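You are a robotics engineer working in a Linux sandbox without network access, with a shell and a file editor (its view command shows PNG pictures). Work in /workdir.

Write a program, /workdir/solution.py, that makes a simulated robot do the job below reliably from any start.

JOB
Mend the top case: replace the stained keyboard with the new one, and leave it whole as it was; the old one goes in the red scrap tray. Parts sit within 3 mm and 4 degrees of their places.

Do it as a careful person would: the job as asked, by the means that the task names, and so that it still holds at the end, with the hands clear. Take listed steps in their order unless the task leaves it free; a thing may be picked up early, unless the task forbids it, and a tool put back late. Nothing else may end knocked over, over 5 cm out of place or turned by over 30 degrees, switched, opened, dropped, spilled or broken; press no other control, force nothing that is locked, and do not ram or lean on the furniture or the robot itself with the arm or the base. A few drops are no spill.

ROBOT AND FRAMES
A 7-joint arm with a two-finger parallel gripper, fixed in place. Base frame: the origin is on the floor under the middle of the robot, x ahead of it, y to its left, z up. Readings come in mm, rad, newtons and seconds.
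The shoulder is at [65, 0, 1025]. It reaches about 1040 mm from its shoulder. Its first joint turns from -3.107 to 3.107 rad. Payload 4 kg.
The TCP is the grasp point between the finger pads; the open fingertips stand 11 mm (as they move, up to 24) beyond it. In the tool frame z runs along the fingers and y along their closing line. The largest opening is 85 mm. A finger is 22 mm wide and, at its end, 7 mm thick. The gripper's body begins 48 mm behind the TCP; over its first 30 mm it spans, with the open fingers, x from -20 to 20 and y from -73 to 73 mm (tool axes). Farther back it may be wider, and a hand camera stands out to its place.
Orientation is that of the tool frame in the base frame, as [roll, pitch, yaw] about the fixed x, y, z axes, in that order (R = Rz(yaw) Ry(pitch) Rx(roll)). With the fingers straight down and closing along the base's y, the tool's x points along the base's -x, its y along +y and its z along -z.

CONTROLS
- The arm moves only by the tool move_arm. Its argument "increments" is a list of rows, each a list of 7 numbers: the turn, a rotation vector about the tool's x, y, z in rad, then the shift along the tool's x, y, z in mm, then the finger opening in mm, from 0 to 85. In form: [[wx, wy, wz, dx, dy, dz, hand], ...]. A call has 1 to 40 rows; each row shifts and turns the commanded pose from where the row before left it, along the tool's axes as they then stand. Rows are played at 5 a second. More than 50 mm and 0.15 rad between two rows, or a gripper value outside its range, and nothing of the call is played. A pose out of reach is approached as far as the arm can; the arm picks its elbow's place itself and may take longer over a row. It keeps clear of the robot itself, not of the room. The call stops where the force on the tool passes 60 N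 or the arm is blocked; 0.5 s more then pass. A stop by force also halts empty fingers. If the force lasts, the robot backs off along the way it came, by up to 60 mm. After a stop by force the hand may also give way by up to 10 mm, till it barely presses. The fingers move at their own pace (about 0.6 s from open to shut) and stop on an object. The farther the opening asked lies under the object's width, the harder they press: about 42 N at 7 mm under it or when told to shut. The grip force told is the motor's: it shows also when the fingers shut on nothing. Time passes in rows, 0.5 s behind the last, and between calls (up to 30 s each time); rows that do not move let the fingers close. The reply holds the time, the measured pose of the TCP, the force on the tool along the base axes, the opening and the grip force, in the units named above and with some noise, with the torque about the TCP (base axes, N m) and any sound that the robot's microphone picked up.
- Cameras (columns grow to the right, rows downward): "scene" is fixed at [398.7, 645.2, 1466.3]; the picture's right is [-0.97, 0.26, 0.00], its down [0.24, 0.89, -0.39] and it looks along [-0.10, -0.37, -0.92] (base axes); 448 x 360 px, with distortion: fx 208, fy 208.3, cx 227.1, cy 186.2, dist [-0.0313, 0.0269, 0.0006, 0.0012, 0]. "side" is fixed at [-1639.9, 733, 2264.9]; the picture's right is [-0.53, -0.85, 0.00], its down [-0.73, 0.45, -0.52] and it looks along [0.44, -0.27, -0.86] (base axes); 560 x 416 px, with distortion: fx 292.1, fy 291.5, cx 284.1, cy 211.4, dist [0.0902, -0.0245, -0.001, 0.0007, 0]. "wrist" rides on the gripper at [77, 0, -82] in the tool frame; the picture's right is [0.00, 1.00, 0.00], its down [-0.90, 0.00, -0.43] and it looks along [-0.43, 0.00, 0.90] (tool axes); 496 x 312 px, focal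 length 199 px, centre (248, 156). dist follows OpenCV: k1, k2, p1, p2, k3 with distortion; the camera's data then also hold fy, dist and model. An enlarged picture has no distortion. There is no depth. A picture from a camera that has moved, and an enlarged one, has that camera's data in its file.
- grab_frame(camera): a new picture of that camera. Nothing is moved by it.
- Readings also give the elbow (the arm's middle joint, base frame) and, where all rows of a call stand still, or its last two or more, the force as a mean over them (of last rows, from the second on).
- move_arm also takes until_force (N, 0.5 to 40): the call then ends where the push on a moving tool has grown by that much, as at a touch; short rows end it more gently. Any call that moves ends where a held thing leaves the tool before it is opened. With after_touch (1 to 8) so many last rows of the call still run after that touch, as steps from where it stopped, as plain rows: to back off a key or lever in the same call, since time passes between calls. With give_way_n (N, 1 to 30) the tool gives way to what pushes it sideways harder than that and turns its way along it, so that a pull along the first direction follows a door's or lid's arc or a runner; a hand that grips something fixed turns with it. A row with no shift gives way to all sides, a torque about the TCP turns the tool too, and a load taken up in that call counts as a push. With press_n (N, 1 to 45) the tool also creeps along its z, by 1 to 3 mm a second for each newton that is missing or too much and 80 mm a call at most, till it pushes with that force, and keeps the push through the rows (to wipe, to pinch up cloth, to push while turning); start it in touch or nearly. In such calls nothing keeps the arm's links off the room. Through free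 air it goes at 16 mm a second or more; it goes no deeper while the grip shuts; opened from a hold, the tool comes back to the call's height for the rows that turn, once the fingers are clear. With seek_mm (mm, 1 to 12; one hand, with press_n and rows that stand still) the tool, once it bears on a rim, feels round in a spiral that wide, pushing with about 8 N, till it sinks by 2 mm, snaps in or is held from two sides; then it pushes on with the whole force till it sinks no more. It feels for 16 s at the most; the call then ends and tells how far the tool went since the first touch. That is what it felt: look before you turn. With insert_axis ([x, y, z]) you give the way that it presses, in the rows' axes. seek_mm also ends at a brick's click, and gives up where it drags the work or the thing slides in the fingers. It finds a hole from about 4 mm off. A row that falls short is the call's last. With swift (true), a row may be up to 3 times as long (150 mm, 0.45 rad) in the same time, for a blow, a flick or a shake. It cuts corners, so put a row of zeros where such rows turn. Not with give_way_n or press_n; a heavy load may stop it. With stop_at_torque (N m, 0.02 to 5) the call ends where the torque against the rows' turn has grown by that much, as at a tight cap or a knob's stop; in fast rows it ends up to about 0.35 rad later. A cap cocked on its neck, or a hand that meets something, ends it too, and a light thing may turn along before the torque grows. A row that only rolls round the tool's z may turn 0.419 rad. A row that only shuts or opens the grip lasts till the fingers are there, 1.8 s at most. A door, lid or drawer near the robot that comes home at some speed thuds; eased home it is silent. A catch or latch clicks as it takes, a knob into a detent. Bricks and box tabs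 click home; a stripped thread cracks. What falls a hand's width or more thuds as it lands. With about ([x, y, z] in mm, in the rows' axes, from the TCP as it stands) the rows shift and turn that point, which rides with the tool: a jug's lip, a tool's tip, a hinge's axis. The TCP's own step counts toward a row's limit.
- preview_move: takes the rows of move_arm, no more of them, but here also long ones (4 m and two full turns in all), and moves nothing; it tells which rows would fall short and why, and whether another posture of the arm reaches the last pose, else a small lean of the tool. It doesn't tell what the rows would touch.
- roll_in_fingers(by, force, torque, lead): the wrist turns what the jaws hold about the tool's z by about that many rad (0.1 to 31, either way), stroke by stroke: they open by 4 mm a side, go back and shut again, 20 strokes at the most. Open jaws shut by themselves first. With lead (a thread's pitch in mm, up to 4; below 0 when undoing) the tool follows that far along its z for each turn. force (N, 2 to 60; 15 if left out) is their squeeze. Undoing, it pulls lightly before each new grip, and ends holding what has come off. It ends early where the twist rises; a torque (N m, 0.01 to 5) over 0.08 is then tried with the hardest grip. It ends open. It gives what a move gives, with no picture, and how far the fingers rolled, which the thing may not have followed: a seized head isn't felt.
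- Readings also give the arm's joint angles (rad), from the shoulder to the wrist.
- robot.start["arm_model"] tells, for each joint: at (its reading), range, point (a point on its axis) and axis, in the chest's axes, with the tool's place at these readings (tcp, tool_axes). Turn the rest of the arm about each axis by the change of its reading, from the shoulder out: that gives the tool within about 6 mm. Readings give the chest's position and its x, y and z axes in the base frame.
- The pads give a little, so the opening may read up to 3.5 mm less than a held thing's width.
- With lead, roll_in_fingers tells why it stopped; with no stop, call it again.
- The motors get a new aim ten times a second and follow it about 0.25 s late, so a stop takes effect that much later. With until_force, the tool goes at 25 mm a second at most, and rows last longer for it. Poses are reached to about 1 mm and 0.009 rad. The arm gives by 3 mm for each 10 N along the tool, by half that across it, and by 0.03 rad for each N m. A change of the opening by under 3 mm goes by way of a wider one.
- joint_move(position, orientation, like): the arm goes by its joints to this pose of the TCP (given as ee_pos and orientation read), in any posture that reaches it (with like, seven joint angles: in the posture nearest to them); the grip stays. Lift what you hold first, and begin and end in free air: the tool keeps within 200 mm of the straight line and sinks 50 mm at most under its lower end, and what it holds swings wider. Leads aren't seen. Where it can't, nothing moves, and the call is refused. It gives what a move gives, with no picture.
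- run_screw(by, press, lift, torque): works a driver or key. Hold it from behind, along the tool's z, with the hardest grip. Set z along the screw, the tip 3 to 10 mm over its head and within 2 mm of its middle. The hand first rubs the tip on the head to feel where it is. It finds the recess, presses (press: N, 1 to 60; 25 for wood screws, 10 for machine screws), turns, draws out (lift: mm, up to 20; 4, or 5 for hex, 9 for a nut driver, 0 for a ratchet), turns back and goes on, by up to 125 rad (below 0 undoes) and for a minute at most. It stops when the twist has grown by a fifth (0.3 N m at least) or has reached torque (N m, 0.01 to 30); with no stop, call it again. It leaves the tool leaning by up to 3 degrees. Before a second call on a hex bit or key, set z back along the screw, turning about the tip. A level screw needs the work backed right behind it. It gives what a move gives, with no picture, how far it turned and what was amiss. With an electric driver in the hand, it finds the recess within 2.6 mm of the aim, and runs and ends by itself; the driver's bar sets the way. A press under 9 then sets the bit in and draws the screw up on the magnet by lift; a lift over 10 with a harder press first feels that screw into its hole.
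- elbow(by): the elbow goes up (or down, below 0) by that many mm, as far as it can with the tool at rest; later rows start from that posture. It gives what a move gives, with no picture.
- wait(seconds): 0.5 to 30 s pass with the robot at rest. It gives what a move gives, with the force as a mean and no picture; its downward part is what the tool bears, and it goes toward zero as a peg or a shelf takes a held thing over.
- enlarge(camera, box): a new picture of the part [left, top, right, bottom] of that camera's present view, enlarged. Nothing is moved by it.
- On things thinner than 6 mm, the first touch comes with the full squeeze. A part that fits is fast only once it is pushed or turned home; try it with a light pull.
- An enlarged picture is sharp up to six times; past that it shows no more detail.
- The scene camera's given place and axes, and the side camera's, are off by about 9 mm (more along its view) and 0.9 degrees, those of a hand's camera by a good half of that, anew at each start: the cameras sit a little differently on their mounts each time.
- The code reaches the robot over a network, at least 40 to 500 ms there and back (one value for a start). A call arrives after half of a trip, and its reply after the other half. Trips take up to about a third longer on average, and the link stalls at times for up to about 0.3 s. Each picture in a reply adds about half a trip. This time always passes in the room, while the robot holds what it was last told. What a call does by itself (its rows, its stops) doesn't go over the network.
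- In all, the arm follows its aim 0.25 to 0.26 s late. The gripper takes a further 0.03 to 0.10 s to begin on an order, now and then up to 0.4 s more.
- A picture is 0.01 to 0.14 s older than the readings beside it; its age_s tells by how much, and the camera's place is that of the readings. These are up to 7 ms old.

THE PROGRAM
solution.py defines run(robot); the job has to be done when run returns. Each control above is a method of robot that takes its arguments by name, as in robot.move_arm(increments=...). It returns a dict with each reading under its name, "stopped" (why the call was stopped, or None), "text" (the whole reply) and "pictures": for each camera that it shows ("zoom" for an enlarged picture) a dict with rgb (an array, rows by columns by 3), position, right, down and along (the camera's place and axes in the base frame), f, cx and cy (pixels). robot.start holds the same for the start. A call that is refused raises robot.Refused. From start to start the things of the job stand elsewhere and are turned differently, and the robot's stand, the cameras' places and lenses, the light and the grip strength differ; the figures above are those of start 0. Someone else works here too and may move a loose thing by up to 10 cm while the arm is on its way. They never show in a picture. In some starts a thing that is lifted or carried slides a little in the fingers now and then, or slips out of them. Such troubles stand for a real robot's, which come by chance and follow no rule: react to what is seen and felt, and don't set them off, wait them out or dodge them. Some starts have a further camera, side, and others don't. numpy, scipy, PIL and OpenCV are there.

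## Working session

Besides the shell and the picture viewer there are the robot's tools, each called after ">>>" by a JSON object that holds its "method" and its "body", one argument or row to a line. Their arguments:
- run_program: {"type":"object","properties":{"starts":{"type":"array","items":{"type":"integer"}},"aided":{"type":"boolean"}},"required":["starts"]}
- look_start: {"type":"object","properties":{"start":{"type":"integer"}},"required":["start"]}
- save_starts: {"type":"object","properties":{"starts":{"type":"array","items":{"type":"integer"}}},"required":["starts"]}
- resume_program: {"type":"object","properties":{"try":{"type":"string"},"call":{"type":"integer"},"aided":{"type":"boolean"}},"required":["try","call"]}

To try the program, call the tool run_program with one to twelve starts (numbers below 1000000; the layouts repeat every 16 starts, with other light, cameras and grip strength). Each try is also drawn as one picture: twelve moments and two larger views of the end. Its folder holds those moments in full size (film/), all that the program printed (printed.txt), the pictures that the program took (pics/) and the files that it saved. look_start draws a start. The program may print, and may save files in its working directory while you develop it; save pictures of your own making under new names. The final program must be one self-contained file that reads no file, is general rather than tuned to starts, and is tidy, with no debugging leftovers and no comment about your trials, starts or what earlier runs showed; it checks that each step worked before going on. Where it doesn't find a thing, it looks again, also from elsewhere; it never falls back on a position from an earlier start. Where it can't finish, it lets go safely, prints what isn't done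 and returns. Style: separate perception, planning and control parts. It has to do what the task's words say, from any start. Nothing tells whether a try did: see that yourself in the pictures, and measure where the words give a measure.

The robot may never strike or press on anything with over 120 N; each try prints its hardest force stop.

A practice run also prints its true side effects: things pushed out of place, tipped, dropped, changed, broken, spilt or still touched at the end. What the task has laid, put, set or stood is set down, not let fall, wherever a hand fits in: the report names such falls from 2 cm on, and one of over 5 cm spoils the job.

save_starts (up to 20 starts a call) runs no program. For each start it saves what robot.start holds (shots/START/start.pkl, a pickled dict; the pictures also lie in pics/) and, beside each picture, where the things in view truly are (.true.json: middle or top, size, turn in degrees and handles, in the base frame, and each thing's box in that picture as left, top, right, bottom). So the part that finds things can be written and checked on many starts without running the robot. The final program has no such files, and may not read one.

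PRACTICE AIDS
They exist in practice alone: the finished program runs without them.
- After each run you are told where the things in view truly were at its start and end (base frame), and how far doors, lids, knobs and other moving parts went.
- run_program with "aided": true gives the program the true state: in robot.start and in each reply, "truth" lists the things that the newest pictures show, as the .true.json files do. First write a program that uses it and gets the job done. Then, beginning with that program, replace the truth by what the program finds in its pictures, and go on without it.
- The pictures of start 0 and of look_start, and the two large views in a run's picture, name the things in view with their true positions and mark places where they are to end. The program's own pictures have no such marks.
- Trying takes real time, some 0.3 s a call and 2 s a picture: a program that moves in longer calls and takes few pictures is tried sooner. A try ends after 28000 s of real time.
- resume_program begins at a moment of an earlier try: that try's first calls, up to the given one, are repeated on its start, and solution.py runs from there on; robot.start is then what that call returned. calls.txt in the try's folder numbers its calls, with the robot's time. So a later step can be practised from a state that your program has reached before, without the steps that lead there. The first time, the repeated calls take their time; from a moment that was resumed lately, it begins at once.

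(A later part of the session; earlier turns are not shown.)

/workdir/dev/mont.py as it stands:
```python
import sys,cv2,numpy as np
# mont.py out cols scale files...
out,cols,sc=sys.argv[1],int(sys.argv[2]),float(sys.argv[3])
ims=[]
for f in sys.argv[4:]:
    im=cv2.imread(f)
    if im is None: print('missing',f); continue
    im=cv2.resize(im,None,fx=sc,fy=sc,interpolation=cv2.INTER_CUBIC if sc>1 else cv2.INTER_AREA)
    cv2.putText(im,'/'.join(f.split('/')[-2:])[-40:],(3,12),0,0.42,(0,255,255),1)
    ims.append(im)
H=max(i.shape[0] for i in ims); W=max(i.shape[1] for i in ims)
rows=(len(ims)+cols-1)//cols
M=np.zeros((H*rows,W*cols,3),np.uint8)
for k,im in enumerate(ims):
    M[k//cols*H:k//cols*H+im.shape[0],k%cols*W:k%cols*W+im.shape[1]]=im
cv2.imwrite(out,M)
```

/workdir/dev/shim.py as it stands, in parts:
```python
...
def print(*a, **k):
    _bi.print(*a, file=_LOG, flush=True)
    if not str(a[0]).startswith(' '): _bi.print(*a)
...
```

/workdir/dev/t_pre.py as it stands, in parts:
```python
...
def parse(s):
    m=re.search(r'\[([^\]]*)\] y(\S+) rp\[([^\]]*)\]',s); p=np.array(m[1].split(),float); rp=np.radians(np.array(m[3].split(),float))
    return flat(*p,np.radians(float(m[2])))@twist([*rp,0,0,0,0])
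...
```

View /workdir/runs/034_start4010/film.png

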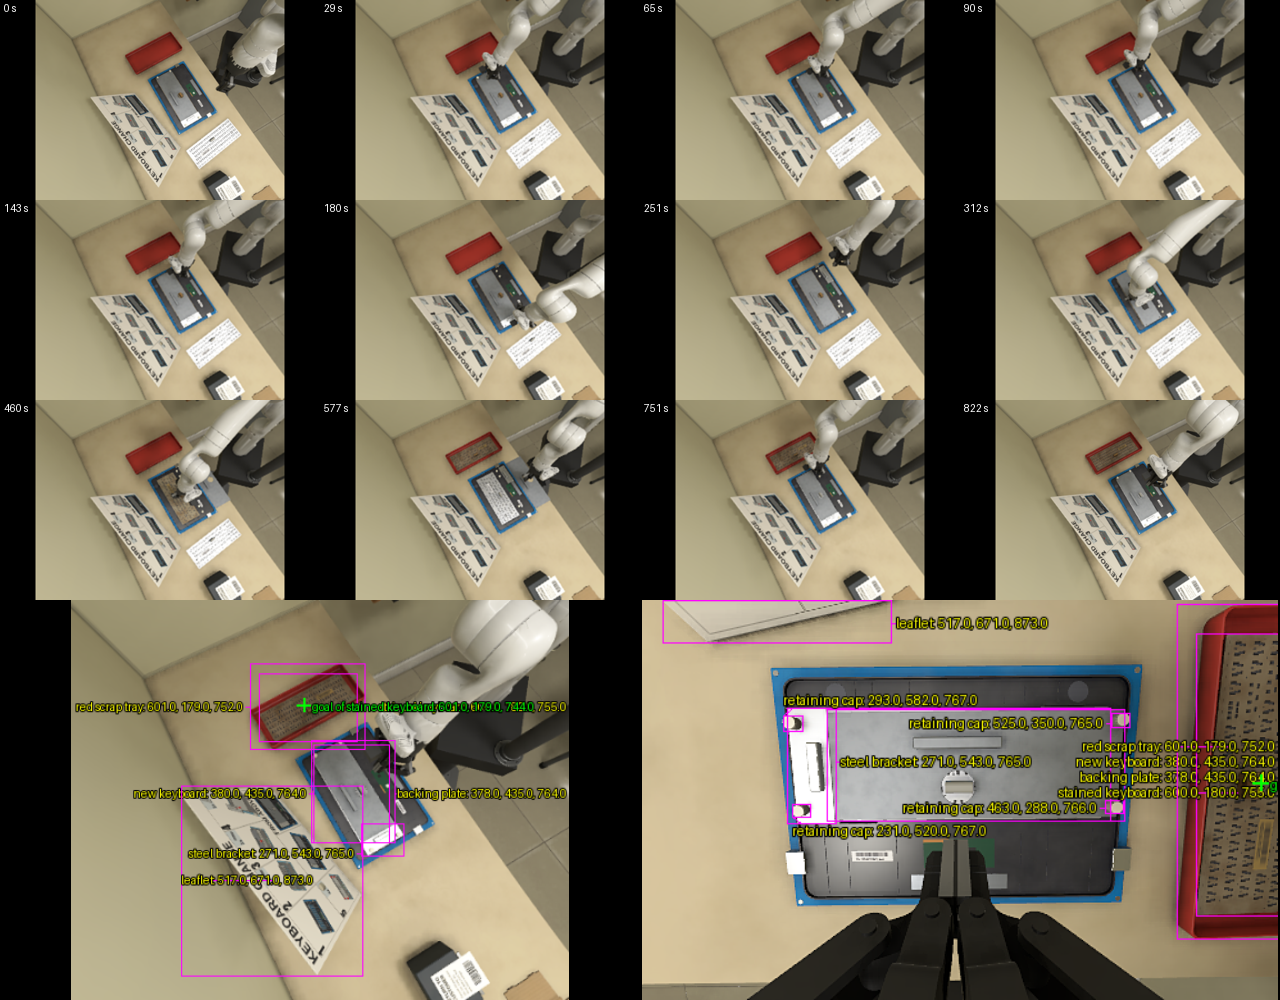

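>>> {"method": "run_program", "body": {
  "starts": [6000,6001,6002,6003,6004,6005,6006,6007],
  "aided": false
}}

```text
start 6000: the program ran to its end; ended at 736 s after 420 calls; force stops 0; side effects: none; picture: runs/035_start6000/film.png
truly, at the start (base frame, mm): new keyboard middle [211.0, 672.0, 751.0], turned 46.0 degrees; backing plate middle [413.0, 470.0, 764.0], turned -45.0 degrees; steel bracket middle [305.0, 579.0, 765.0], turned -45.0 degrees; retaining cap middle [266.0, 555.0, 767.0], turned -45.0 degrees; retaining cap middle [329.0, 617.0, 767.0], turned -45.0 degrees; retaining cap middle [498.0, 323.0, 766.0], turned -45.0 degrees; retaining cap middle [561.0, 386.0, 766.0], turned -45.0 degrees; stained keyboard middle [413.0, 470.0, 764.0], turned -45.0 degrees; red scrap tray top [652.0, 277.0, 744.0], turned -42.0 degrees
truly, at the end (base frame, mm): new keyboard middle [414.0, 471.0, 764.0], turned -45.0 degrees; backing plate middle [413.0, 470.0, 764.0], turned -45.0 degrees; steel bracket middle [305.0, 579.0, 765.0], turned -45.0 degrees; retaining cap middle [266.0, 555.0, 767.0], turned -45.0 degrees; retaining cap middle [329.0, 617.0, 767.0], turned -45.0 degrees; retaining cap middle [498.0, 323.0, 766.0], turned -45.0 degrees; retaining cap middle [561.0, 386.0, 766.0], turned -45.0 degrees; stained keyboard middle [652.0, 277.0, 755.0], turned -132.0 degrees; red scrap tray top [652.0, 277.0, 744.0], turned -42.0 degrees; leaflet middle [596.0, 688.0, 873.0], turned -48.0 degrees; red scrap tray middle [652.0, 277.0, 752.0], turned -42.0 degrees
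truly, parts that move: brown mailer right inner wall turns from 90 (shut) to 0 (open) degrees: 0 at the start, 0 to 0 on the way, 0 at the end
The keyboard is replaced.

start 6001: the program ran to its end; ended at 667 s after 393 calls; force stops 0; side effects: none; picture: runs/035_start6001/film.png
truly, at the start (base frame, mm): new keyboard middle [637.0, 397.0, 751.0], turned 173.0 degrees; backing plate middle [525.0, 90.0, 764.0], turned -90.0 degrees; steel bracket middle [525.0, 243.0, 765.0], turned -90.0 degrees; retaining cap middle [481.0, 254.0, 767.0], turned -90.0 degrees; retaining cap middle [569.0, 254.0, 767.0], turned -90.0 degrees; retaining cap middle [481.0, -74.0, 766.0], turned -90.0 degrees; retaining cap middle [569.0, -74.0, 766.0], turned -90.0 degrees; stained keyboard middle [525.0, 90.0, 764.0], turned -90.0 degrees; red scrap tray top [465.0, -233.0, 744.0], turned -92.0 degrees; leaflet middle [768.0, 44.0, 873.0], turned -88.0 degrees; red scrap tray middle [465.0, -233.0, 752.0], turned -92.0 degrees
truly, at the end (base frame, mm): new keyboard middle [525.0, 91.0, 764.0], turned -90.0 degrees; backing plate middle [524.0, 89.0, 764.0], turned -90.0 degrees; steel bracket middle [525.0, 242.0, 765.0], turned -90.0 degrees; retaining cap middle [481.0, 254.0, 767.0], turned -90.0 degrees; retaining cap middle [569.0, 254.0, 767.0], turned -90.0 degrees; retaining cap middle [481.0, -74.0, 766.0], turned -90.0 degrees; retaining cap middle [569.0, -74.0, 766.0], turned -90.0 degrees; stained keyboard middle [466.0, -233.0, 755.0], turned 178.0 degrees; red scrap tray top [465.0, -233.0, 744.0], turned -92.0 degrees; leaflet middle [768.0, 44.0, 873.0], turned -88.0 degrees; red scrap tray middle [465.0, -233.0, 752.0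], turned -92.0 degrees
truly, parts that move: brown mailer right inner wall turns from 90 (shut) to 0 (open) degrees: 0 at the start, 0 to 0 on the way, 0 at the end; brown mailer right lid wing turns from 90 (shut) to 0 (open) degrees: 0 at the start, 0 to 0 on the way, 0 at the end; brown mailer right back ear turns from 90 (shut) to 0 (open) degrees: 0 at the start, 0 to 0 on the way, 0 at the end; brown mailer right outer wall turns from 90 (shut) to 0 (open) degrees: 0 at the start, 0 to 0 on the way, 0 at the end; brown mailer right front ear turns from 90 (shut) to 0 (open) degrees: -0 at the start, -0 to -0 on the way, -0 at the end
The keyboard is replaced.

start 6002: the program ran to its end; ended at 764 s after 412 calls; force stops 0; side effects: none; picture: runs/035_start6002/film.png
truly, at the start (base frame, mm): new keyboard middle [192.0, 685.0, 751.0], turned -113.0 degrees; backing plate middle [449.0, 506.0, 764.0], turned -45.0 degrees; steel bracket middle [341.0, 614.0, 765.0], turned -45.0 degrees; retaining cap middle [302.0, 591.0, 767.0], turned -45.0 degrees; retaining cap middle [364.0, 653.0, 767.0], turned -45.0 degrees; stained keyboard middle [449.0, 506.0, 764.0], turned -45.0 degrees; red scrap tray top [624.0, 252.0, 744.0], turned -55.0 degrees
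truly, at the end (base frame, mm): new keyboard middle [449.0, 505.0, 764.0], turned -45.0 degrees; backing plate middle [450.0, 506.0, 764.0], turned -45.0 degrees; steel bracket middle [341.0, 613.0, 765.0], turned -45.0 degrees; retaining cap middle [302.0, 591.0, 767.0], turned -44.0 degrees; retaining cap middle [364.0, 653.0, 767.0], turned -66.0 degrees; retaining cap middle [534.0, 359.0, 766.0], turned -45.0 degrees; retaining cap middle [596.0, 421.0, 766.0], turned -43.0 degrees; stained keyboard middle [625.0, 253.0, 755.0], turned -145.0 degrees; red scrap tray top [624.0, 252.0, 744.0], turned -55.0 degrees; leaflet middle [662.0, 699.0, 873.0], turned -49.0 degrees; red scrap tray middle [624.0, 252.0, 752.0], turned -55.0 degrees
truly, parts that move: brown mailer right inner wall turns from 90 (shut) to 0 (open) degrees: 0 at the start, 0 to 0 on the way, 0 at the end; brown mailer right wall top turns from 90 (shut) to 0 (open) degrees: 0 at the start, 0 to 0 on the way, 0 at the end; brown mailer right outer wall turns from 90 (shut) to 0 (open) degrees: 0 at the start, 0 to 0 on the way, 0 at the end; brown mailer right back ear turns from 90 (shut) to 0 (open) degrees: 0 at the start, 0 to 0 on the way, 0 at the end; brown mailer right front ear turns from 90 (shut) to 0 (open) degrees: -0 at the start, -0 to -0 on the way, -0 at the end
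The keyboard is replaced.

start 6003: the program ran to its end; ended at 785 s after 504 calls; force stops 0; side effects: none; picture: runs/035_start6003/film.png
truly, at the start (base frame, mm): new keyboard middle [581.0, 305.0, 751.0], turned -9.0 degrees; backing plate middle [525.0, -10.0, 764.0], turned -90.0 degrees; steel bracket middle [525.0, 143.0, 765.0], turned -90.0 degrees; retaining cap middle [569.0, 154.0, 767.0], turned -90.0 degrees; retaining cap middle [481.0, -174.0, 766.0], turned -90.0 degrees; retaining cap middle [569.0, -174.0, 766.0], turned -90.0 degrees; stained keyboard middle [525.0, -10.0, 764.0], turned -90.0 degrees; red scrap tray top [457.0, -316.0, 744.0], turned -94.0 degrees; red scrap tray middle [457.0, -316.0, 752.0], turned -94.0 degrees
truly, at the end (base frame, mm): new keyboard middle [524.0, -10.0, 764.0], turned -90.0 degrees; backing plate middle [526.0, -10.0, 764.0], turned -90.0 degrees; steel bracket middle [525.0, 143.0, 765.0], turned -90.0 degrees; retaining cap middle [481.0, 154.0, 767.0], turned -91.0 degrees; retaining cap middle [569.0, 154.0, 767.0], turned -90.0 degrees; retaining cap middle [481.0, -174.0, 766.0], turned -93.0 degrees; retaining cap middle [569.0, -174.0, 766.0], turned -84.0 degrees; stained keyboard middle [457.0, -316.0, 755.0], turned 176.0 degrees; red scrap tray top [457.0, -316.0, 744.0], turned -94.0 degrees; leaflet middle [793.0, -56.0, 873.0], turned -101.0 degrees; red scrap tray middle [457.0, -316.0, 752.0], turned -94.0 degrees
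truly, parts that move: brown mailer right inner wall turns from 90 (shut) to 0 (open) degrees: 0 at the start, 0 to 0 on the way, 0 at the end; brown mailer right wall top turns from 90 (shut) to 0 (open) degrees: 0 at the start, 0 to 0 on the way, 0 at the end; brown mailer right outer wall turns from 90 (shut) to 0 (open) degrees: 0 at the start, 0 to 0 on the way, 0 at the end; brown mailer right back ear turns from 90 (shut) to 0 (open) degrees: 0 at the start, 0 to 0 on the way, 0 at the end
The plate has slipped out of the fingers.
The keyboard is replaced.

start 6004: the program ran to its end; ended at 598 s after 397 calls; force stops 0; side effects: none; picture: runs/035_start6004/film.png
truly, at the start (base frame, mm): new keyboard middle [171.0, 660.0, 751.0], turned -118.0 degrees; backing plate middle [413.0, 470.0, 764.0], turned -45.0 degrees; steel bracket middle [305.0, 579.0, 765.0], turned -45.0 degrees; retaining cap middle [498.0, 323.0, 766.0], turned -45.0 degrees; retaining cap middle [561.0, 386.0, 766.0], turned -45.0 degrees; stained keyboard middle [413.0, 470.0, 764.0], turned -45.0 degrees; red scrap tray top [607.0, 207.0, 744.0], turned -50.0 degrees; laptop drive middle [403.0, -304.0, 903.0], turned -38.0 degrees; wireless card middle [608.0, -283.0, 901.0], turned -38.0 degrees; red scrap tray middle [607.0, 207.0, 752.0], turned -50.0 degrees; wireless card middle [573.0, -318.0, 901.0], turned -45.0 degrees
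truly, at the end (base frame, mm): new keyboard middle [415.0, 471.0, 764.0], turned -45.0 degrees; backing plate middle [413.0, 470.0, 764.0], turned -45.0 degrees; steel bracket middle [305.0, 579.0, 765.0], turned -45.0 degrees; retaining cap middle [266.0, 555.0, 767.0], turned -45.0 degrees; retaining cap middle [329.0, 617.0, 767.0], turned -45.0 degrees; retaining cap middle [498.0, 323.0, 766.0], turned -45.0 degrees; retaining cap middle [561.0, 386.0, 766.0], turned -44.0 degrees; stained keyboard middle [607.0, 207.0, 755.0], turned -140.0 degrees; red scrap tray top [607.0, 207.0, 744.0], turned -50.0 degrees; leaflet middle [627.0, 636.0, 873.0], turned -41.0 degrees; red scrap tray middle [607.0, 207.0, 752.0], turned -50.0 degrees
truly, parts that move: brown mailer right inner wall turns from 90 (shut) to 0 (open) degrees: 0 at the start, 0 to 0 on the way, 0 at the end; brown mailer right wall top turns from 90 (shut) to 0 (open) degrees: 0 at the start, 0 to 0 on the way, 0 at the end; brown mailer right outer wall turns from 90 (shut) to 0 (open) degrees: 0 at the start, 0 to 0 on the way, 0 at the end; brown mailer right back ear turns from 90 (shut) to 0 (open) degrees: 0 at the start, 0 to 0 on the way, 0 at the end; brown mailer right lid wing turns from 90 (shut) to 0 (open) degrees: 0 at the start, 0 to 0 on the way, 0 at the end
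The keyboard is replaced.

start 6005: the program ran to its end; ended at 582 s after 383 calls; force stops 0; side effects: none; picture: runs/035_start6005/film.png
truly, at the start (base frame, mm): new keyboard middle [534.0, 358.0, 751.0], turned 180.0 degrees; backing plate middle [525.0, 40.0, 764.0], turned -90.0 degrees; steel bracket middle [525.0, 193.0, 765.0], turned -90.0 degrees; retaining cap middle [481.0, 204.0, 767.0], turned -90.0 degrees; retaining cap middle [569.0, 204.0, 767.0], turned -90.0 degrees; retaining cap middle [481.0, -124.0, 766.0], turned -90.0 degrees; retaining cap middle [569.0, -124.0, 766.0], turned -90.0 degrees; stained keyboard middle [525.0, 40.0, 764.0], turned -90.0 degrees; red scrap tray top [465.0, -303.0, 744.0], turned -85.0 degrees; address label middle [555.0, 560.0, 815.0], turned -90.0 degrees
truly, at the end (base frame, mm): new keyboard middle [525.0, 39.0, 764.0], turned -90.0 degrees; backing plate middle [525.0, 39.0, 764.0], turned -90.0 degrees; steel bracket middle [525.0, 193.0, 765.0], turned -90.0 degrees; retaining cap middle [481.0, 204.0, 767.0], turned -90.0 degrees; retaining cap middle [569.0, 204.0, 767.0], turned -90.0 degrees; retaining cap middle [481.0, -124.0, 766.0], turned -90.0 degrees; retaining cap middle [569.0, -124.0, 766.0], turned -90.0 degrees; stained keyboard middle [466.0, -302.0, 755.0], turned -175.0 degrees; red scrap tray top [465.0, -303.0, 744.0], turned -85.0 degrees; leaflet middle [793.0, -58.0, 873.0], turned -80.0 degrees; red scrap tray middle [465.0, -303.0, 752.0], turned -85.0 degrees
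truly, parts that move: brown mailer right inner wall turns from 90 (shut) to 0 (open) degrees: 0 at the start, 0 to 0 on the way, 0 at the end; brown mailer right wall top turns from 90 (shut) to 0 (open) degrees: 0 at the start, 0 to 0 on the way, 0 at the end; brown mailer right back ear turns from 90 (shut) to 0 (open) degrees: 0 at the start, 0 to 0 on the way, 0 at the end; brown mailer right outer wall turns from 90 (shut) to 0 (open) degrees: 0 at the start, 0 to 0 on the way, 0 at the end; brown mailer right lid wing turns from 90 (shut) to 0 (open) degrees: 0 at the start, 0 to 0 on the way, 0 at the end; brown mailer right front ear turns from 90 (shut) to 0 (open) degrees: -0 at the start, -0 to -0 on the way, -0 at the end
The keyboard is replaced.

start 6006: the program ran to its end; ended at 717 s after 410 calls; force stops 0; side effects: none; picture: runs/035_start6006/film.png
truly, at the start (base frame, mm): new keyboard middle [196.0, 669.0, 751.0], turned 59.0 degrees; backing plate middle [484.0, 470.0, 764.0], turned -45.0 degrees; steel bracket middle [376.0, 579.0, 765.0], turned -45.0 degrees; retaining cap middle [569.0, 323.0, 766.0], turned -45.0 degrees; retaining cap middle [631.0, 386.0, 766.0], turned -45.0 degrees; stained keyboard middle [484.0, 470.0, 764.0], turned -45.0 degrees; red scrap tray top [690.0, 200.0, 744.0], turned -44.0 degrees; laptop drive middle [474.0, -304.0, 903.0], turned -38.0 degrees; red scrap tray middle [690.0, 200.0, 752.0], turned -44.0 degrees
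truly, at the end (base frame, mm): new keyboard middle [484.0, 471.0, 764.0], turned -45.0 degrees; backing plate middle [484.0, 471.0, 764.0], turned -45.0 degrees; steel bracket middle [376.0, 579.0, 765.0], turned -45.0 degrees; retaining cap middle [337.0, 555.0, 767.0], turned -45.0 degrees; retaining cap middle [399.0, 617.0, 767.0], turned -44.0 degrees; retaining cap middle [569.0, 323.0, 766.0], turned -45.0 degrees; retaining cap middle [631.0, 386.0, 766.0], turned -45.0 degrees; stained keyboard middle [690.0, 201.0, 755.0], turned -134.0 degrees; red scrap tray top [690.0, 200.0, 744.0], turned -44.0 degrees; leaflet middle [746.0, 585.0, 873.0], turned -50.0 degrees; red scrap tray middle [690.0, 200.0, 752.0], turned -44.0 degrees
truly, parts that move: brown mailer right inner wall turns from 90 (shut) to 0 (open) degrees: 0 at the start, 0 to 0 on the way, 0 at the end; brown mailer right outer wall turns from 90 (shut) to 0 (open) degrees: 0 at the start, 0 to 0 on the way, 0 at the end; brown mailer right back ear turns from 90 (shut) to 0 (open) degrees: 0 at the start, 0 to 0 on the way, 0 at the end
The keyboard is replaced.

start 6007: the program ran to its end; ended at 648 s after 402 calls; force stops 0; side effects: none; picture: runs/035_start6007/film.png
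truly, at the start (base frame, mm): new keyboard middle [300.0, 683.0, 751.0], turned 42.0 degrees; backing plate middle [484.0, 400.0, 764.0], turned -45.0 degrees; steel bracket middle [376.0, 508.0, 765.0], turned -45.0 degrees; retaining cap middle [337.0, 484.0, 767.0], turned -45.0 degrees; retaining cap middle [400.0, 547.0, 767.0], turned -45.0 degrees; retaining cap middle [569.0, 252.0, 766.0], turned -45.0 degrees; retaining cap middle [631.0, 315.0, 766.0], turned -45.0 degrees; stained keyboard middle [484.0, 400.0, 764.0], turned -45.0 degrees; red scrap tray top [698.0, 115.0, 744.0], turned -54.0 degrees
truly, at the end (base frame, mm): new keyboard middle [485.0, 400.0, 764.0], turned -45.0 degrees; backing plate middle [485.0, 400.0, 764.0], turned -45.0 degrees; steel bracket middle [376.0, 508.0, 765.0], turned -45.0 degrees; retaining cap middle [337.0, 484.0, 767.0], turned -45.0 degrees; retaining cap middle [400.0, 547.0, 767.0], turned -45.0 degrees; retaining cap middle [569.0, 252.0, 766.0], turned -45.0 degrees; retaining cap middle [631.0, 315.0, 766.0], turned -45.0 degrees; stained keyboard middle [699.0, 115.0, 755.0], turned -144.0 degrees; red scrap tray top [698.0, 115.0, 744.0], turned -54.0 degrees; leaflet middle [712.0, 582.0, 873.0], turned -50.0 degrees; red scrap tray middle [698.0, 115.0, 752.0], turned -54.0 degrees
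truly, parts that move: brown mailer right inner wall turns from 90 (shut) to 0 (open) degrees: 0 at the start, 0 to 0 on the way, 0 at the end; brown mailer right wall top turns from 90 (shut) to 0 (open) degrees: 0 at the start, 0 to 0 on the way, 0 at the end; brown mailer right back ear turns from 90 (shut) to 0 (open) degrees: 0 at the start, 0 to 0 on the way, 0 at the end; brown mailer right outer wall turns from 90 (shut) to 0 (open) degrees: 0 at the start, 0 to 0 on the way, 0 at the end
The keyboard is replaced.
```

```bash
cd /workdir && cat > /tmp/y.py <<'E'
import glob,re,os
from collections import defaultdict
for d in sorted(glob.glob('runs/0[12]*_start*')):
    f=d+'/log.txt'
    if not os.path.exists(f): continue
    s=open(f).read()
    if 'INJECTED' in s or 'PUT' in s: continue
    seq=defaultdict(list)
    for m in re.finditer(r'v(\d+) cap (\w+ \w+) cap (\w+) \S+ \[\s*(\S+)\s+(\S+)\s+\S+\s*\].*?true-est xy \[\s*(\S+)\s+(\S+)\s*\] yaw (\S+)',s):
        y=float(m[5]); seq[m[2]].append(('pin' if y>-60 else 'spot')+':%d'%round(float(m[8])))
    for k,v in seq.items():
        if any(abs(int(x.split(':')[1]))>3 for x in v): print(os.path.basename(d),k,v)
    print(os.path.basename(d),len(seq),end='; ') if False else None
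E
python3 /tmp/y.py; for r in 034_start4010 035_start6003 034_start4014; do echo $r; ls runs/$r/pics | grep png | sed 's/_wrist.png/w/; s/_zoom.png/z/' | tr '\n' ' '; echo; done
```

```text
017_start8 near left ['pin:0', 'spot:-23', 'spot:-23']
018_start3 near left ['pin:0', 'spot:0', 'spot:0', 'spot:0', 'spot:1', 'spot:-25', 'spot:2', 'spot:23', 'spot:23']
018_start3 near right ['pin:0', 'spot:1', 'spot:1', 'spot:-22', 'spot:2', 'spot:0', 'spot:0', 'spot:19', 'spot:-1', 'spot:-7', 'spot:-8']
018_start3 far left ['pin:0', 'spot:-8']
019_start15 near left ['pin:0', 'spot:0', 'spot:0', 'spot:0', 'spot:1', 'spot:-21', 'spot:1', 'spot:41', 'spot:41', 'spot:11']
019_start15 far right ['pin:0', 'pin:4', 'spot:4']
019_start15 far left ['pin:0', 'spot:0', 'spot:0', 'spot:0', 'spot:0', 'spot:0', 'spot:0', 'spot:0', 'spot:0', 'spot:0', 'spot:1', 'spot:1', 'spot:1', 'spot:1', 'spot:1', 'spot:1', 'spot:0', 'spot:1', 'spot:1', 'spot:0', 'spot:0', 'spot:1', 'spot:1', 'spot:-4', 'spot:-4', 'spot:-5']
019_start3 near left ['pin:0', 'spot:0', 'spot:0', 'spot:0', 'spot:0', 'spot:18', 'spot:35', 'spot:1', 'spot:-12', 'spot:-13', 'spot:-13']
019_start3 near right ['pin:0', 'spot:1', 'spot:1', 'spot:25', 'spot:25', 'spot:25']
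019_start3 far left ['pin:0', 'spot:10', 'spot:10', 'spot:10']
024_start41 near left ['pin:0', 'pin:-1', 'pin:29', 'spot:29', 'spot:29', 'pin:21']
024_start54 near left ['pin:0', 'pin:0', 'pin:0', 'spot:-30', 'spot:-30', 'pin:-24']
034_start4010
000_scene.png 000_side.png 000w 004w 006w 007z 008z 011w 012z 013z 016w 017z 019w 020z 021z 022z 023z 026w 027z 030w 031z 032z 042z 059z 061w 064z 081z 084w 086w 087z 088z 089z 090z 093z 095z 099z 118z 120z 135z 137w 140z 157z 159w 175w 177w 179w 192w 194w 210w 217w 219w 236w 238w 244w 247w 258w 260w 263w 271w 273w 276w 278w 280w 282w 299w 301w 303w 316w 318w 320w 322w 324w 326w 335w 337w 339w 341w 345w 357w 359w 361w 364w 366w 376w 378w 380w 384w 395w 397w 399w 414w 416w 419w 432w 434w 436w 449w 451w 454z 471z 489z 509z 527z 529z 531z 533z 535w 537w 539w 
035_start6003
000_scene.png 000_side.png 000w 004w 006w 007z 008z 011w 012z 013z 016w 017z 019w 020z 021z 022z 023z 026w 027z 029w 031z 032z 042z 067z 070w 072z 092z 094w 097z 113z 116w 118z 140z 142w 155w 157w 159w 171w 173w 189w 191w 198w 201w 203w 215w 217w 219w 228w 230w 233w 235w 237w 239w 254w 257w 259w 261w 263w 271w 273w 275w 277w 278z 280z 281z 282z 284z 286z 289z 305z 308w 309z 310z 311z 312z 314z 316z 319z 336z 339w 342w 358w 360w 362w 364w 366w 368w 382w 384w 386w 389w 406w 408w 410w 421w 423w 426w 440w 442w 444w 456w 458w 461z 485z 507z 527z 544z 546z 548z 550z 552w 554w 557w 
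034_start4014
000_scene.png 000_side.png 000w 004w 006w 007z 008z 009z 012w 013z 014z 016w 018z 020w 021z 022z 023z 024z 027w 028z 030w 031z 033z 042z 057z 060w 062z 084z 087w 089w 090z 091z 092z 093z 096z 098z 102z 116z 118z 132z 135w 137z 152z 154w 168w 170w 172w 183w 186w 199w 201w 203w 213w 216w 218w 220w 223w 225w 239w 241w 243w 246w 248w 256w 258w 260w 262w 265w 276w 278w 280w 283w 285w 295w 298w 300w 303w 317w 319w 321w 334w 336w 339w 350w 352w 354w 367w 369w 372z 390z 409z 427z 443z 445z 447z 449z 451w 453w 455w 
```

```bash
cd /workdir && python3 dev/mont.py /tmp/m.png 4 0.8 runs/034_start4010/pics/{061_wrist,081_zoom,084_wrist,099_zoom}.png runs/034_start4014/pics/{060_wrist,084_zoom,087_wrist,102_zoom}.png runs/035_start6003/pics/{198_wrist,275_wrist,308_wrist,339_wrist}.png; sed -n '/v2[0-9] cap/p' runs/017_start8/log.txt | cut -c1-150; grep -n -B12 -A3 "cap near left.*yaw -2[23]" runs/017_start8/log.txt | sed "s/ \+/ /g" | cut -c1-190 | head -40
```

```text
  v21 cap near right cap True 0.88 [163.83 -45.22  15.9 ] y90.00 rp[0. 0.] | true-est xy [ 0.8 -0.5] yaw -0.2 tilt 0 z [760.0, 771.0]
  v22 cap near right cap True 1.00 [108.32 -80.47   8.5 ] y90.00 rp[0. 0.] | true-est xy [ 1.  -0.6] yaw -0.2 tilt 0 z [753.0, 764.0]
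  v24 cap far right cap True 0.88 [163.96  42.45  15.9 ] y90.00 rp[0. 0.] | true-est xy [0.9 0.3] yaw -0.2 tilt 0 z [760.0, 771.0]
  v25 cap far right cap True 1.00 [145.89 -82.13   8.5 ] y90.00 rp[0. 0.] | true-est xy [0.5 0. ] yaw -0.2 tilt 0 z [753.0, 764.0]
  v27 cap far left cap True 0.79 [-163.79   44.06   17.5 ] y90.00 rp[0. 0.] | true-est xy [ 0.5 -0.7] yaw -0.2 tilt 0 z [762.0, 773.0]
  v28 cap far left cap True 1.00 [-146.07  -82.35    8.5 ] y90.00 rp[0. 0.] | true-est xy [ 0.9 -0.4] yaw -0.2 tilt 0 z [753.0, 764.0]
15- #60 t89 {'until_force': 35} tip [164.02 42.29 27.4 ] F [0.0, -0.1, 0.6] w 12.5 ['heard: pop']
16- #65 t98 {'until_force': 3} tip [146.62 -82.21 5.4 ] F [-0.3, -0.4, -0.5] w 12.5 stopped in row 11: the force on the tool changed by as much 
17- v25 cap far right cap True 1.00 [145.89 -82.13 8.5 ] y90.00 rp[0. 0.] | true-est xy [0.5 0. ] yaw -0.2 tilt 0 z [753.0, 764.0]
18- v27 cap far left cap True 0.79 [-163.79 44.06 17.5 ] y90.00 rp[0. 0.] | true-est xy [ 0.5 -0.7] yaw -0.2 tilt 0 z [762.0, 773.0]
19- #79 t114 {'until_force': 4} tip [-163.7 44.62 14.1 ] F [0.2, -0.4, -0.1] w 28.2 
20- #81 t118 {'until_force': 35} tip [-162.85 44.74 28.2 ] F [-0.5, 0.5, -0.7] w 12.6 ['heard: pop']
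21- #85 t126 {'until_force': 3} tip [-145.33 -81.81 4.9 ] F [-0.4, -0.4, 1.3] w 12.6 stopped in row 10: the force on the tool changed by as much 
22- v28 cap far left cap True 1.00 [-146.07 -82.35 8.5 ] y90.00 rp[0. 0.] | true-est xy [ 0.9 -0.4] yaw -0.2 tilt 0 z [753.0, 764.0]
23- v30 cap near left cap False 0.33 [-164. -44. 17.5] y90.00 rp[0. 0.] | true-est xy [ 0.7 -0.3] yaw -0.2 tilt 0 z [762.0, 773.0]
24- #97 t140 {'until_force': 4} tip [-164. -43.72 12.8 ] F [0.4, 0.1, 0.2] w 28.0 
25- #100 t145 {'until_force': 35} tip [-164.36 -43.88 28.2 ] F [0.1, 0.1, -0.1] w 12.3 ['heard: pop']
26- #106 t154 {'until_force': 3} tip [-108.62 -82.12 3.7 ] F [-1.3, 0.1, 0.8] w 11.9 stopped in row 12: the force on the tool changed by as much 
27: v31 cap near left cap True 1.00 [-109.53 -81.54 8.5 ] y90.00 rp[0. 0.] | true-est xy [ 0.4 -0.3] yaw -23.2 tilt 0 z [753.0, 764.0]
28- grasp (array([ 0., -0., -1.]), array([1., 0., 0.]), '[ 104. -123. 4.5] y180.00 rp[0. 0.]')
29- #116 t167 {'until_force': 4} tip [-146.64 0.48 18.3 ] F [0.2, -0.5, -0.8] w 28.2 
30- #117 t170 {'until_force': 3.0} tip [-146.5 0.76 11. ] F [-0.6, -0.4, 0.7] w 28.2 stopped in row 8: the force on the tool changed by as much a 
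--
136- v72 gauge bracket True sup 0.96 handle [-0.35 -0.48 25.51] x [1000. -2. 0.] y [ -2. -1000. 0.] | true-est xy [0.6 1.4] yaw 0.3 tilt 1 z [782.0, 793.0]
137- v73 gauge bracket True sup 0.88 handle [-0.44 -0.52 25.53] x [1000. -3. 1.] y [ -3. -1000. 0.] | true-est xy [0. 1.1] yaw -0.4 tilt 2 z [780.0, 794.0]
138- v74 gauge bracket True sup 1.00 handle [-0.1 -0.62 25.55] x [1000. -4. 1.] y [ -4. -1000. 1.] | true-est xy [ 0.2 -0. ] yaw -0.4 tilt 2 z [778.0, 792.0]
139- #300 t513 {'until_force': 4} tip [-144.72 0.52 25.3 ] F [-0.1, 0.8, -0.6] w 11.9 
140- #302 t517 {'until_force': 4} tip [-145.85 -0.09 12.7 ] F [-0.1, -0.1, 1.1] w 11.9 stopped in row 10: the force on the tool changed by as much 
141- lower bracket -0.22 [-0.22 0.47 -0.22] y0.22 rp[0.17 0.34]
142- #305 t521 {'until_force': 10} tip [-145.85 -0.23 16.6 ] F [-0.1, 0.7, 0.3] w 24.1 
143- #306 t523 {'until_force': 3.0} tip [-146.13 0.19 11.4 ] F [0.0, -0.2, 0.6] w 24.1 stopped in row 7: the force on the tool changed by as much a 
144- #307 t524 {'press_n': 3.0} tip [-146.18 0.38 11.3 ] F [-0.38, -0.98, 2.5] w 23.7 
145- v75 recognise 1.00 [-153.54 -0.43 10.12] y89.86 rp[4.73 0.06]
146- located bracket [-153.54 -0.43 10.12] y89.86 rp[4.73 0.06] | true-est xy [0.5 0.1] yaw -0.1 tilt 0 z [760.0, 771.0]
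147- seated bracket True
148: v77 cap near left cap True 0.96 [-109.55 -81.72 8.5 ] y90.00 rp[0. 0.] | true-est xy [ 0.6 -0.2] yaw -23.2 tilt 0 z [753.0, 764.0]
149- #318 t544 {'until_force': 4} tip [-108.27 -81.56 5.9 ] F [0.0, 0.2, 0.3] w 28.0 
150- #321 t548 {'until_force': 35} tip [-108.84 -81.79 18.9 ] F [0.4, -0.7, 0.2] w 12.1 
151- #326 t556 {'until_force': 3} tip [-163.86 -43.65 15.4 ] F [1.0, -1.6, -0.1] w 12.1 stopped in row 11: the force on the tool changed by as much 
```

View /tmp/m.png

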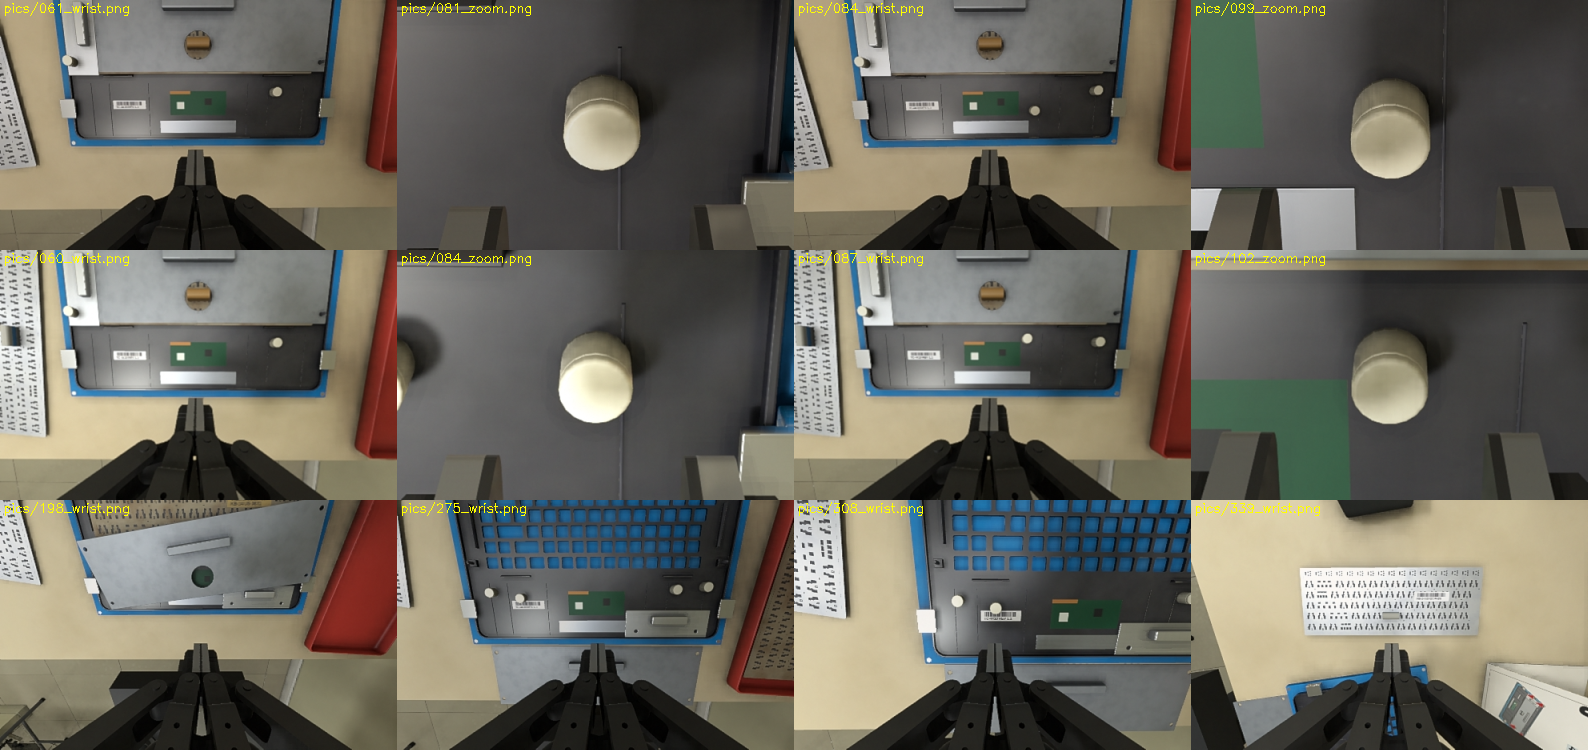

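```bash
cd /workdir && cmp solution.py runs/035_start6007/solution.py && cmp solution.py runs/034_start4008/solution.py && echo "solution.py is the file that was tried"; for r in runs/034_* runs/035_*; do n=$(awk 'NR>35{printf "%s", substr($4,1,1)}' $r/calls.txt | grep -oE "ge{3,4}m" | wc -l); echo "$(basename $r) cap-search views: $n slips: $(grep -c slipped $r/printed.txt) | $(tail -1 $r/printed.txt)"; done; grep -nE "print\(|open\(|^import|^from" solution.py
```

```text
solution.py is the file that was tried
034_start4008 cap-search views: 0 slips: 0 | The keyboard is replaced.
034_start4009 cap-search views: 0 slips: 2 | The keyboard is replaced.
034_start4010 cap-search views: 1 slips: 3 | The keyboard is replaced.
034_start4011 cap-search views: 0 slips: 0 | The keyboard is replaced.
034_start4012 cap-search views: 0 slips: 0 | The keyboard is replaced.
034_start4013 cap-search views: 0 slips: 0 | The keyboard is replaced.
034_start4014 cap-search views: 1 slips: 0 | The keyboard is replaced.
034_start4015 cap-search views: 0 slips: 0 | The keyboard is replaced.
035_start6000 cap-search views: 0 slips: 0 | The keyboard is replaced.
035_start6001 cap-search views: 0 slips: 0 | The keyboard is replaced.
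035_start6002 cap-search views: 0 slips: 0 | The keyboard is replaced.
035_start6003 cap-search views: 2 slips: 1 | The keyboard is replaced.
035_start6004 cap-search views: 0 slips: 0 | The keyboard is replaced.
035_start6005 cap-search views: 0 slips: 0 | The keyboard is replaced.
035_start6006 cap-search views: 0 slips: 0 | The keyboard is replaced.
035_start6007 cap-search views: 0 slips: 0 | The keyboard is replaced.
6:from collections import namedtuple
8:import cv2
9:import numpy as np
10:from scipy import ndimage
11:from scipy.optimize import least_squares
12:from scipy.spatial.transform import Rotation
1277:                print(f'The {self.name} has slipped out of the fingers.')
1461:            print(f'The {self.name} has slipped out of the fingers.')
1616:            print(f'Stopped, because {trouble}. Not done: {left}.')
1619:    print('The keyboard is replaced.')
```

```bash
cd /workdir && cmp solution.py dev/final_v3.py && echo identical && python3 -c "import ast;ast.parse(open('solution.py').read());print('parses')" && wc -l solution.py && grep -nE "open\(|pickle|truth|imwrite|np\.save|np\.load" solution.py; echo done
```

```text
identical
parses
1619 solution.py
done
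```

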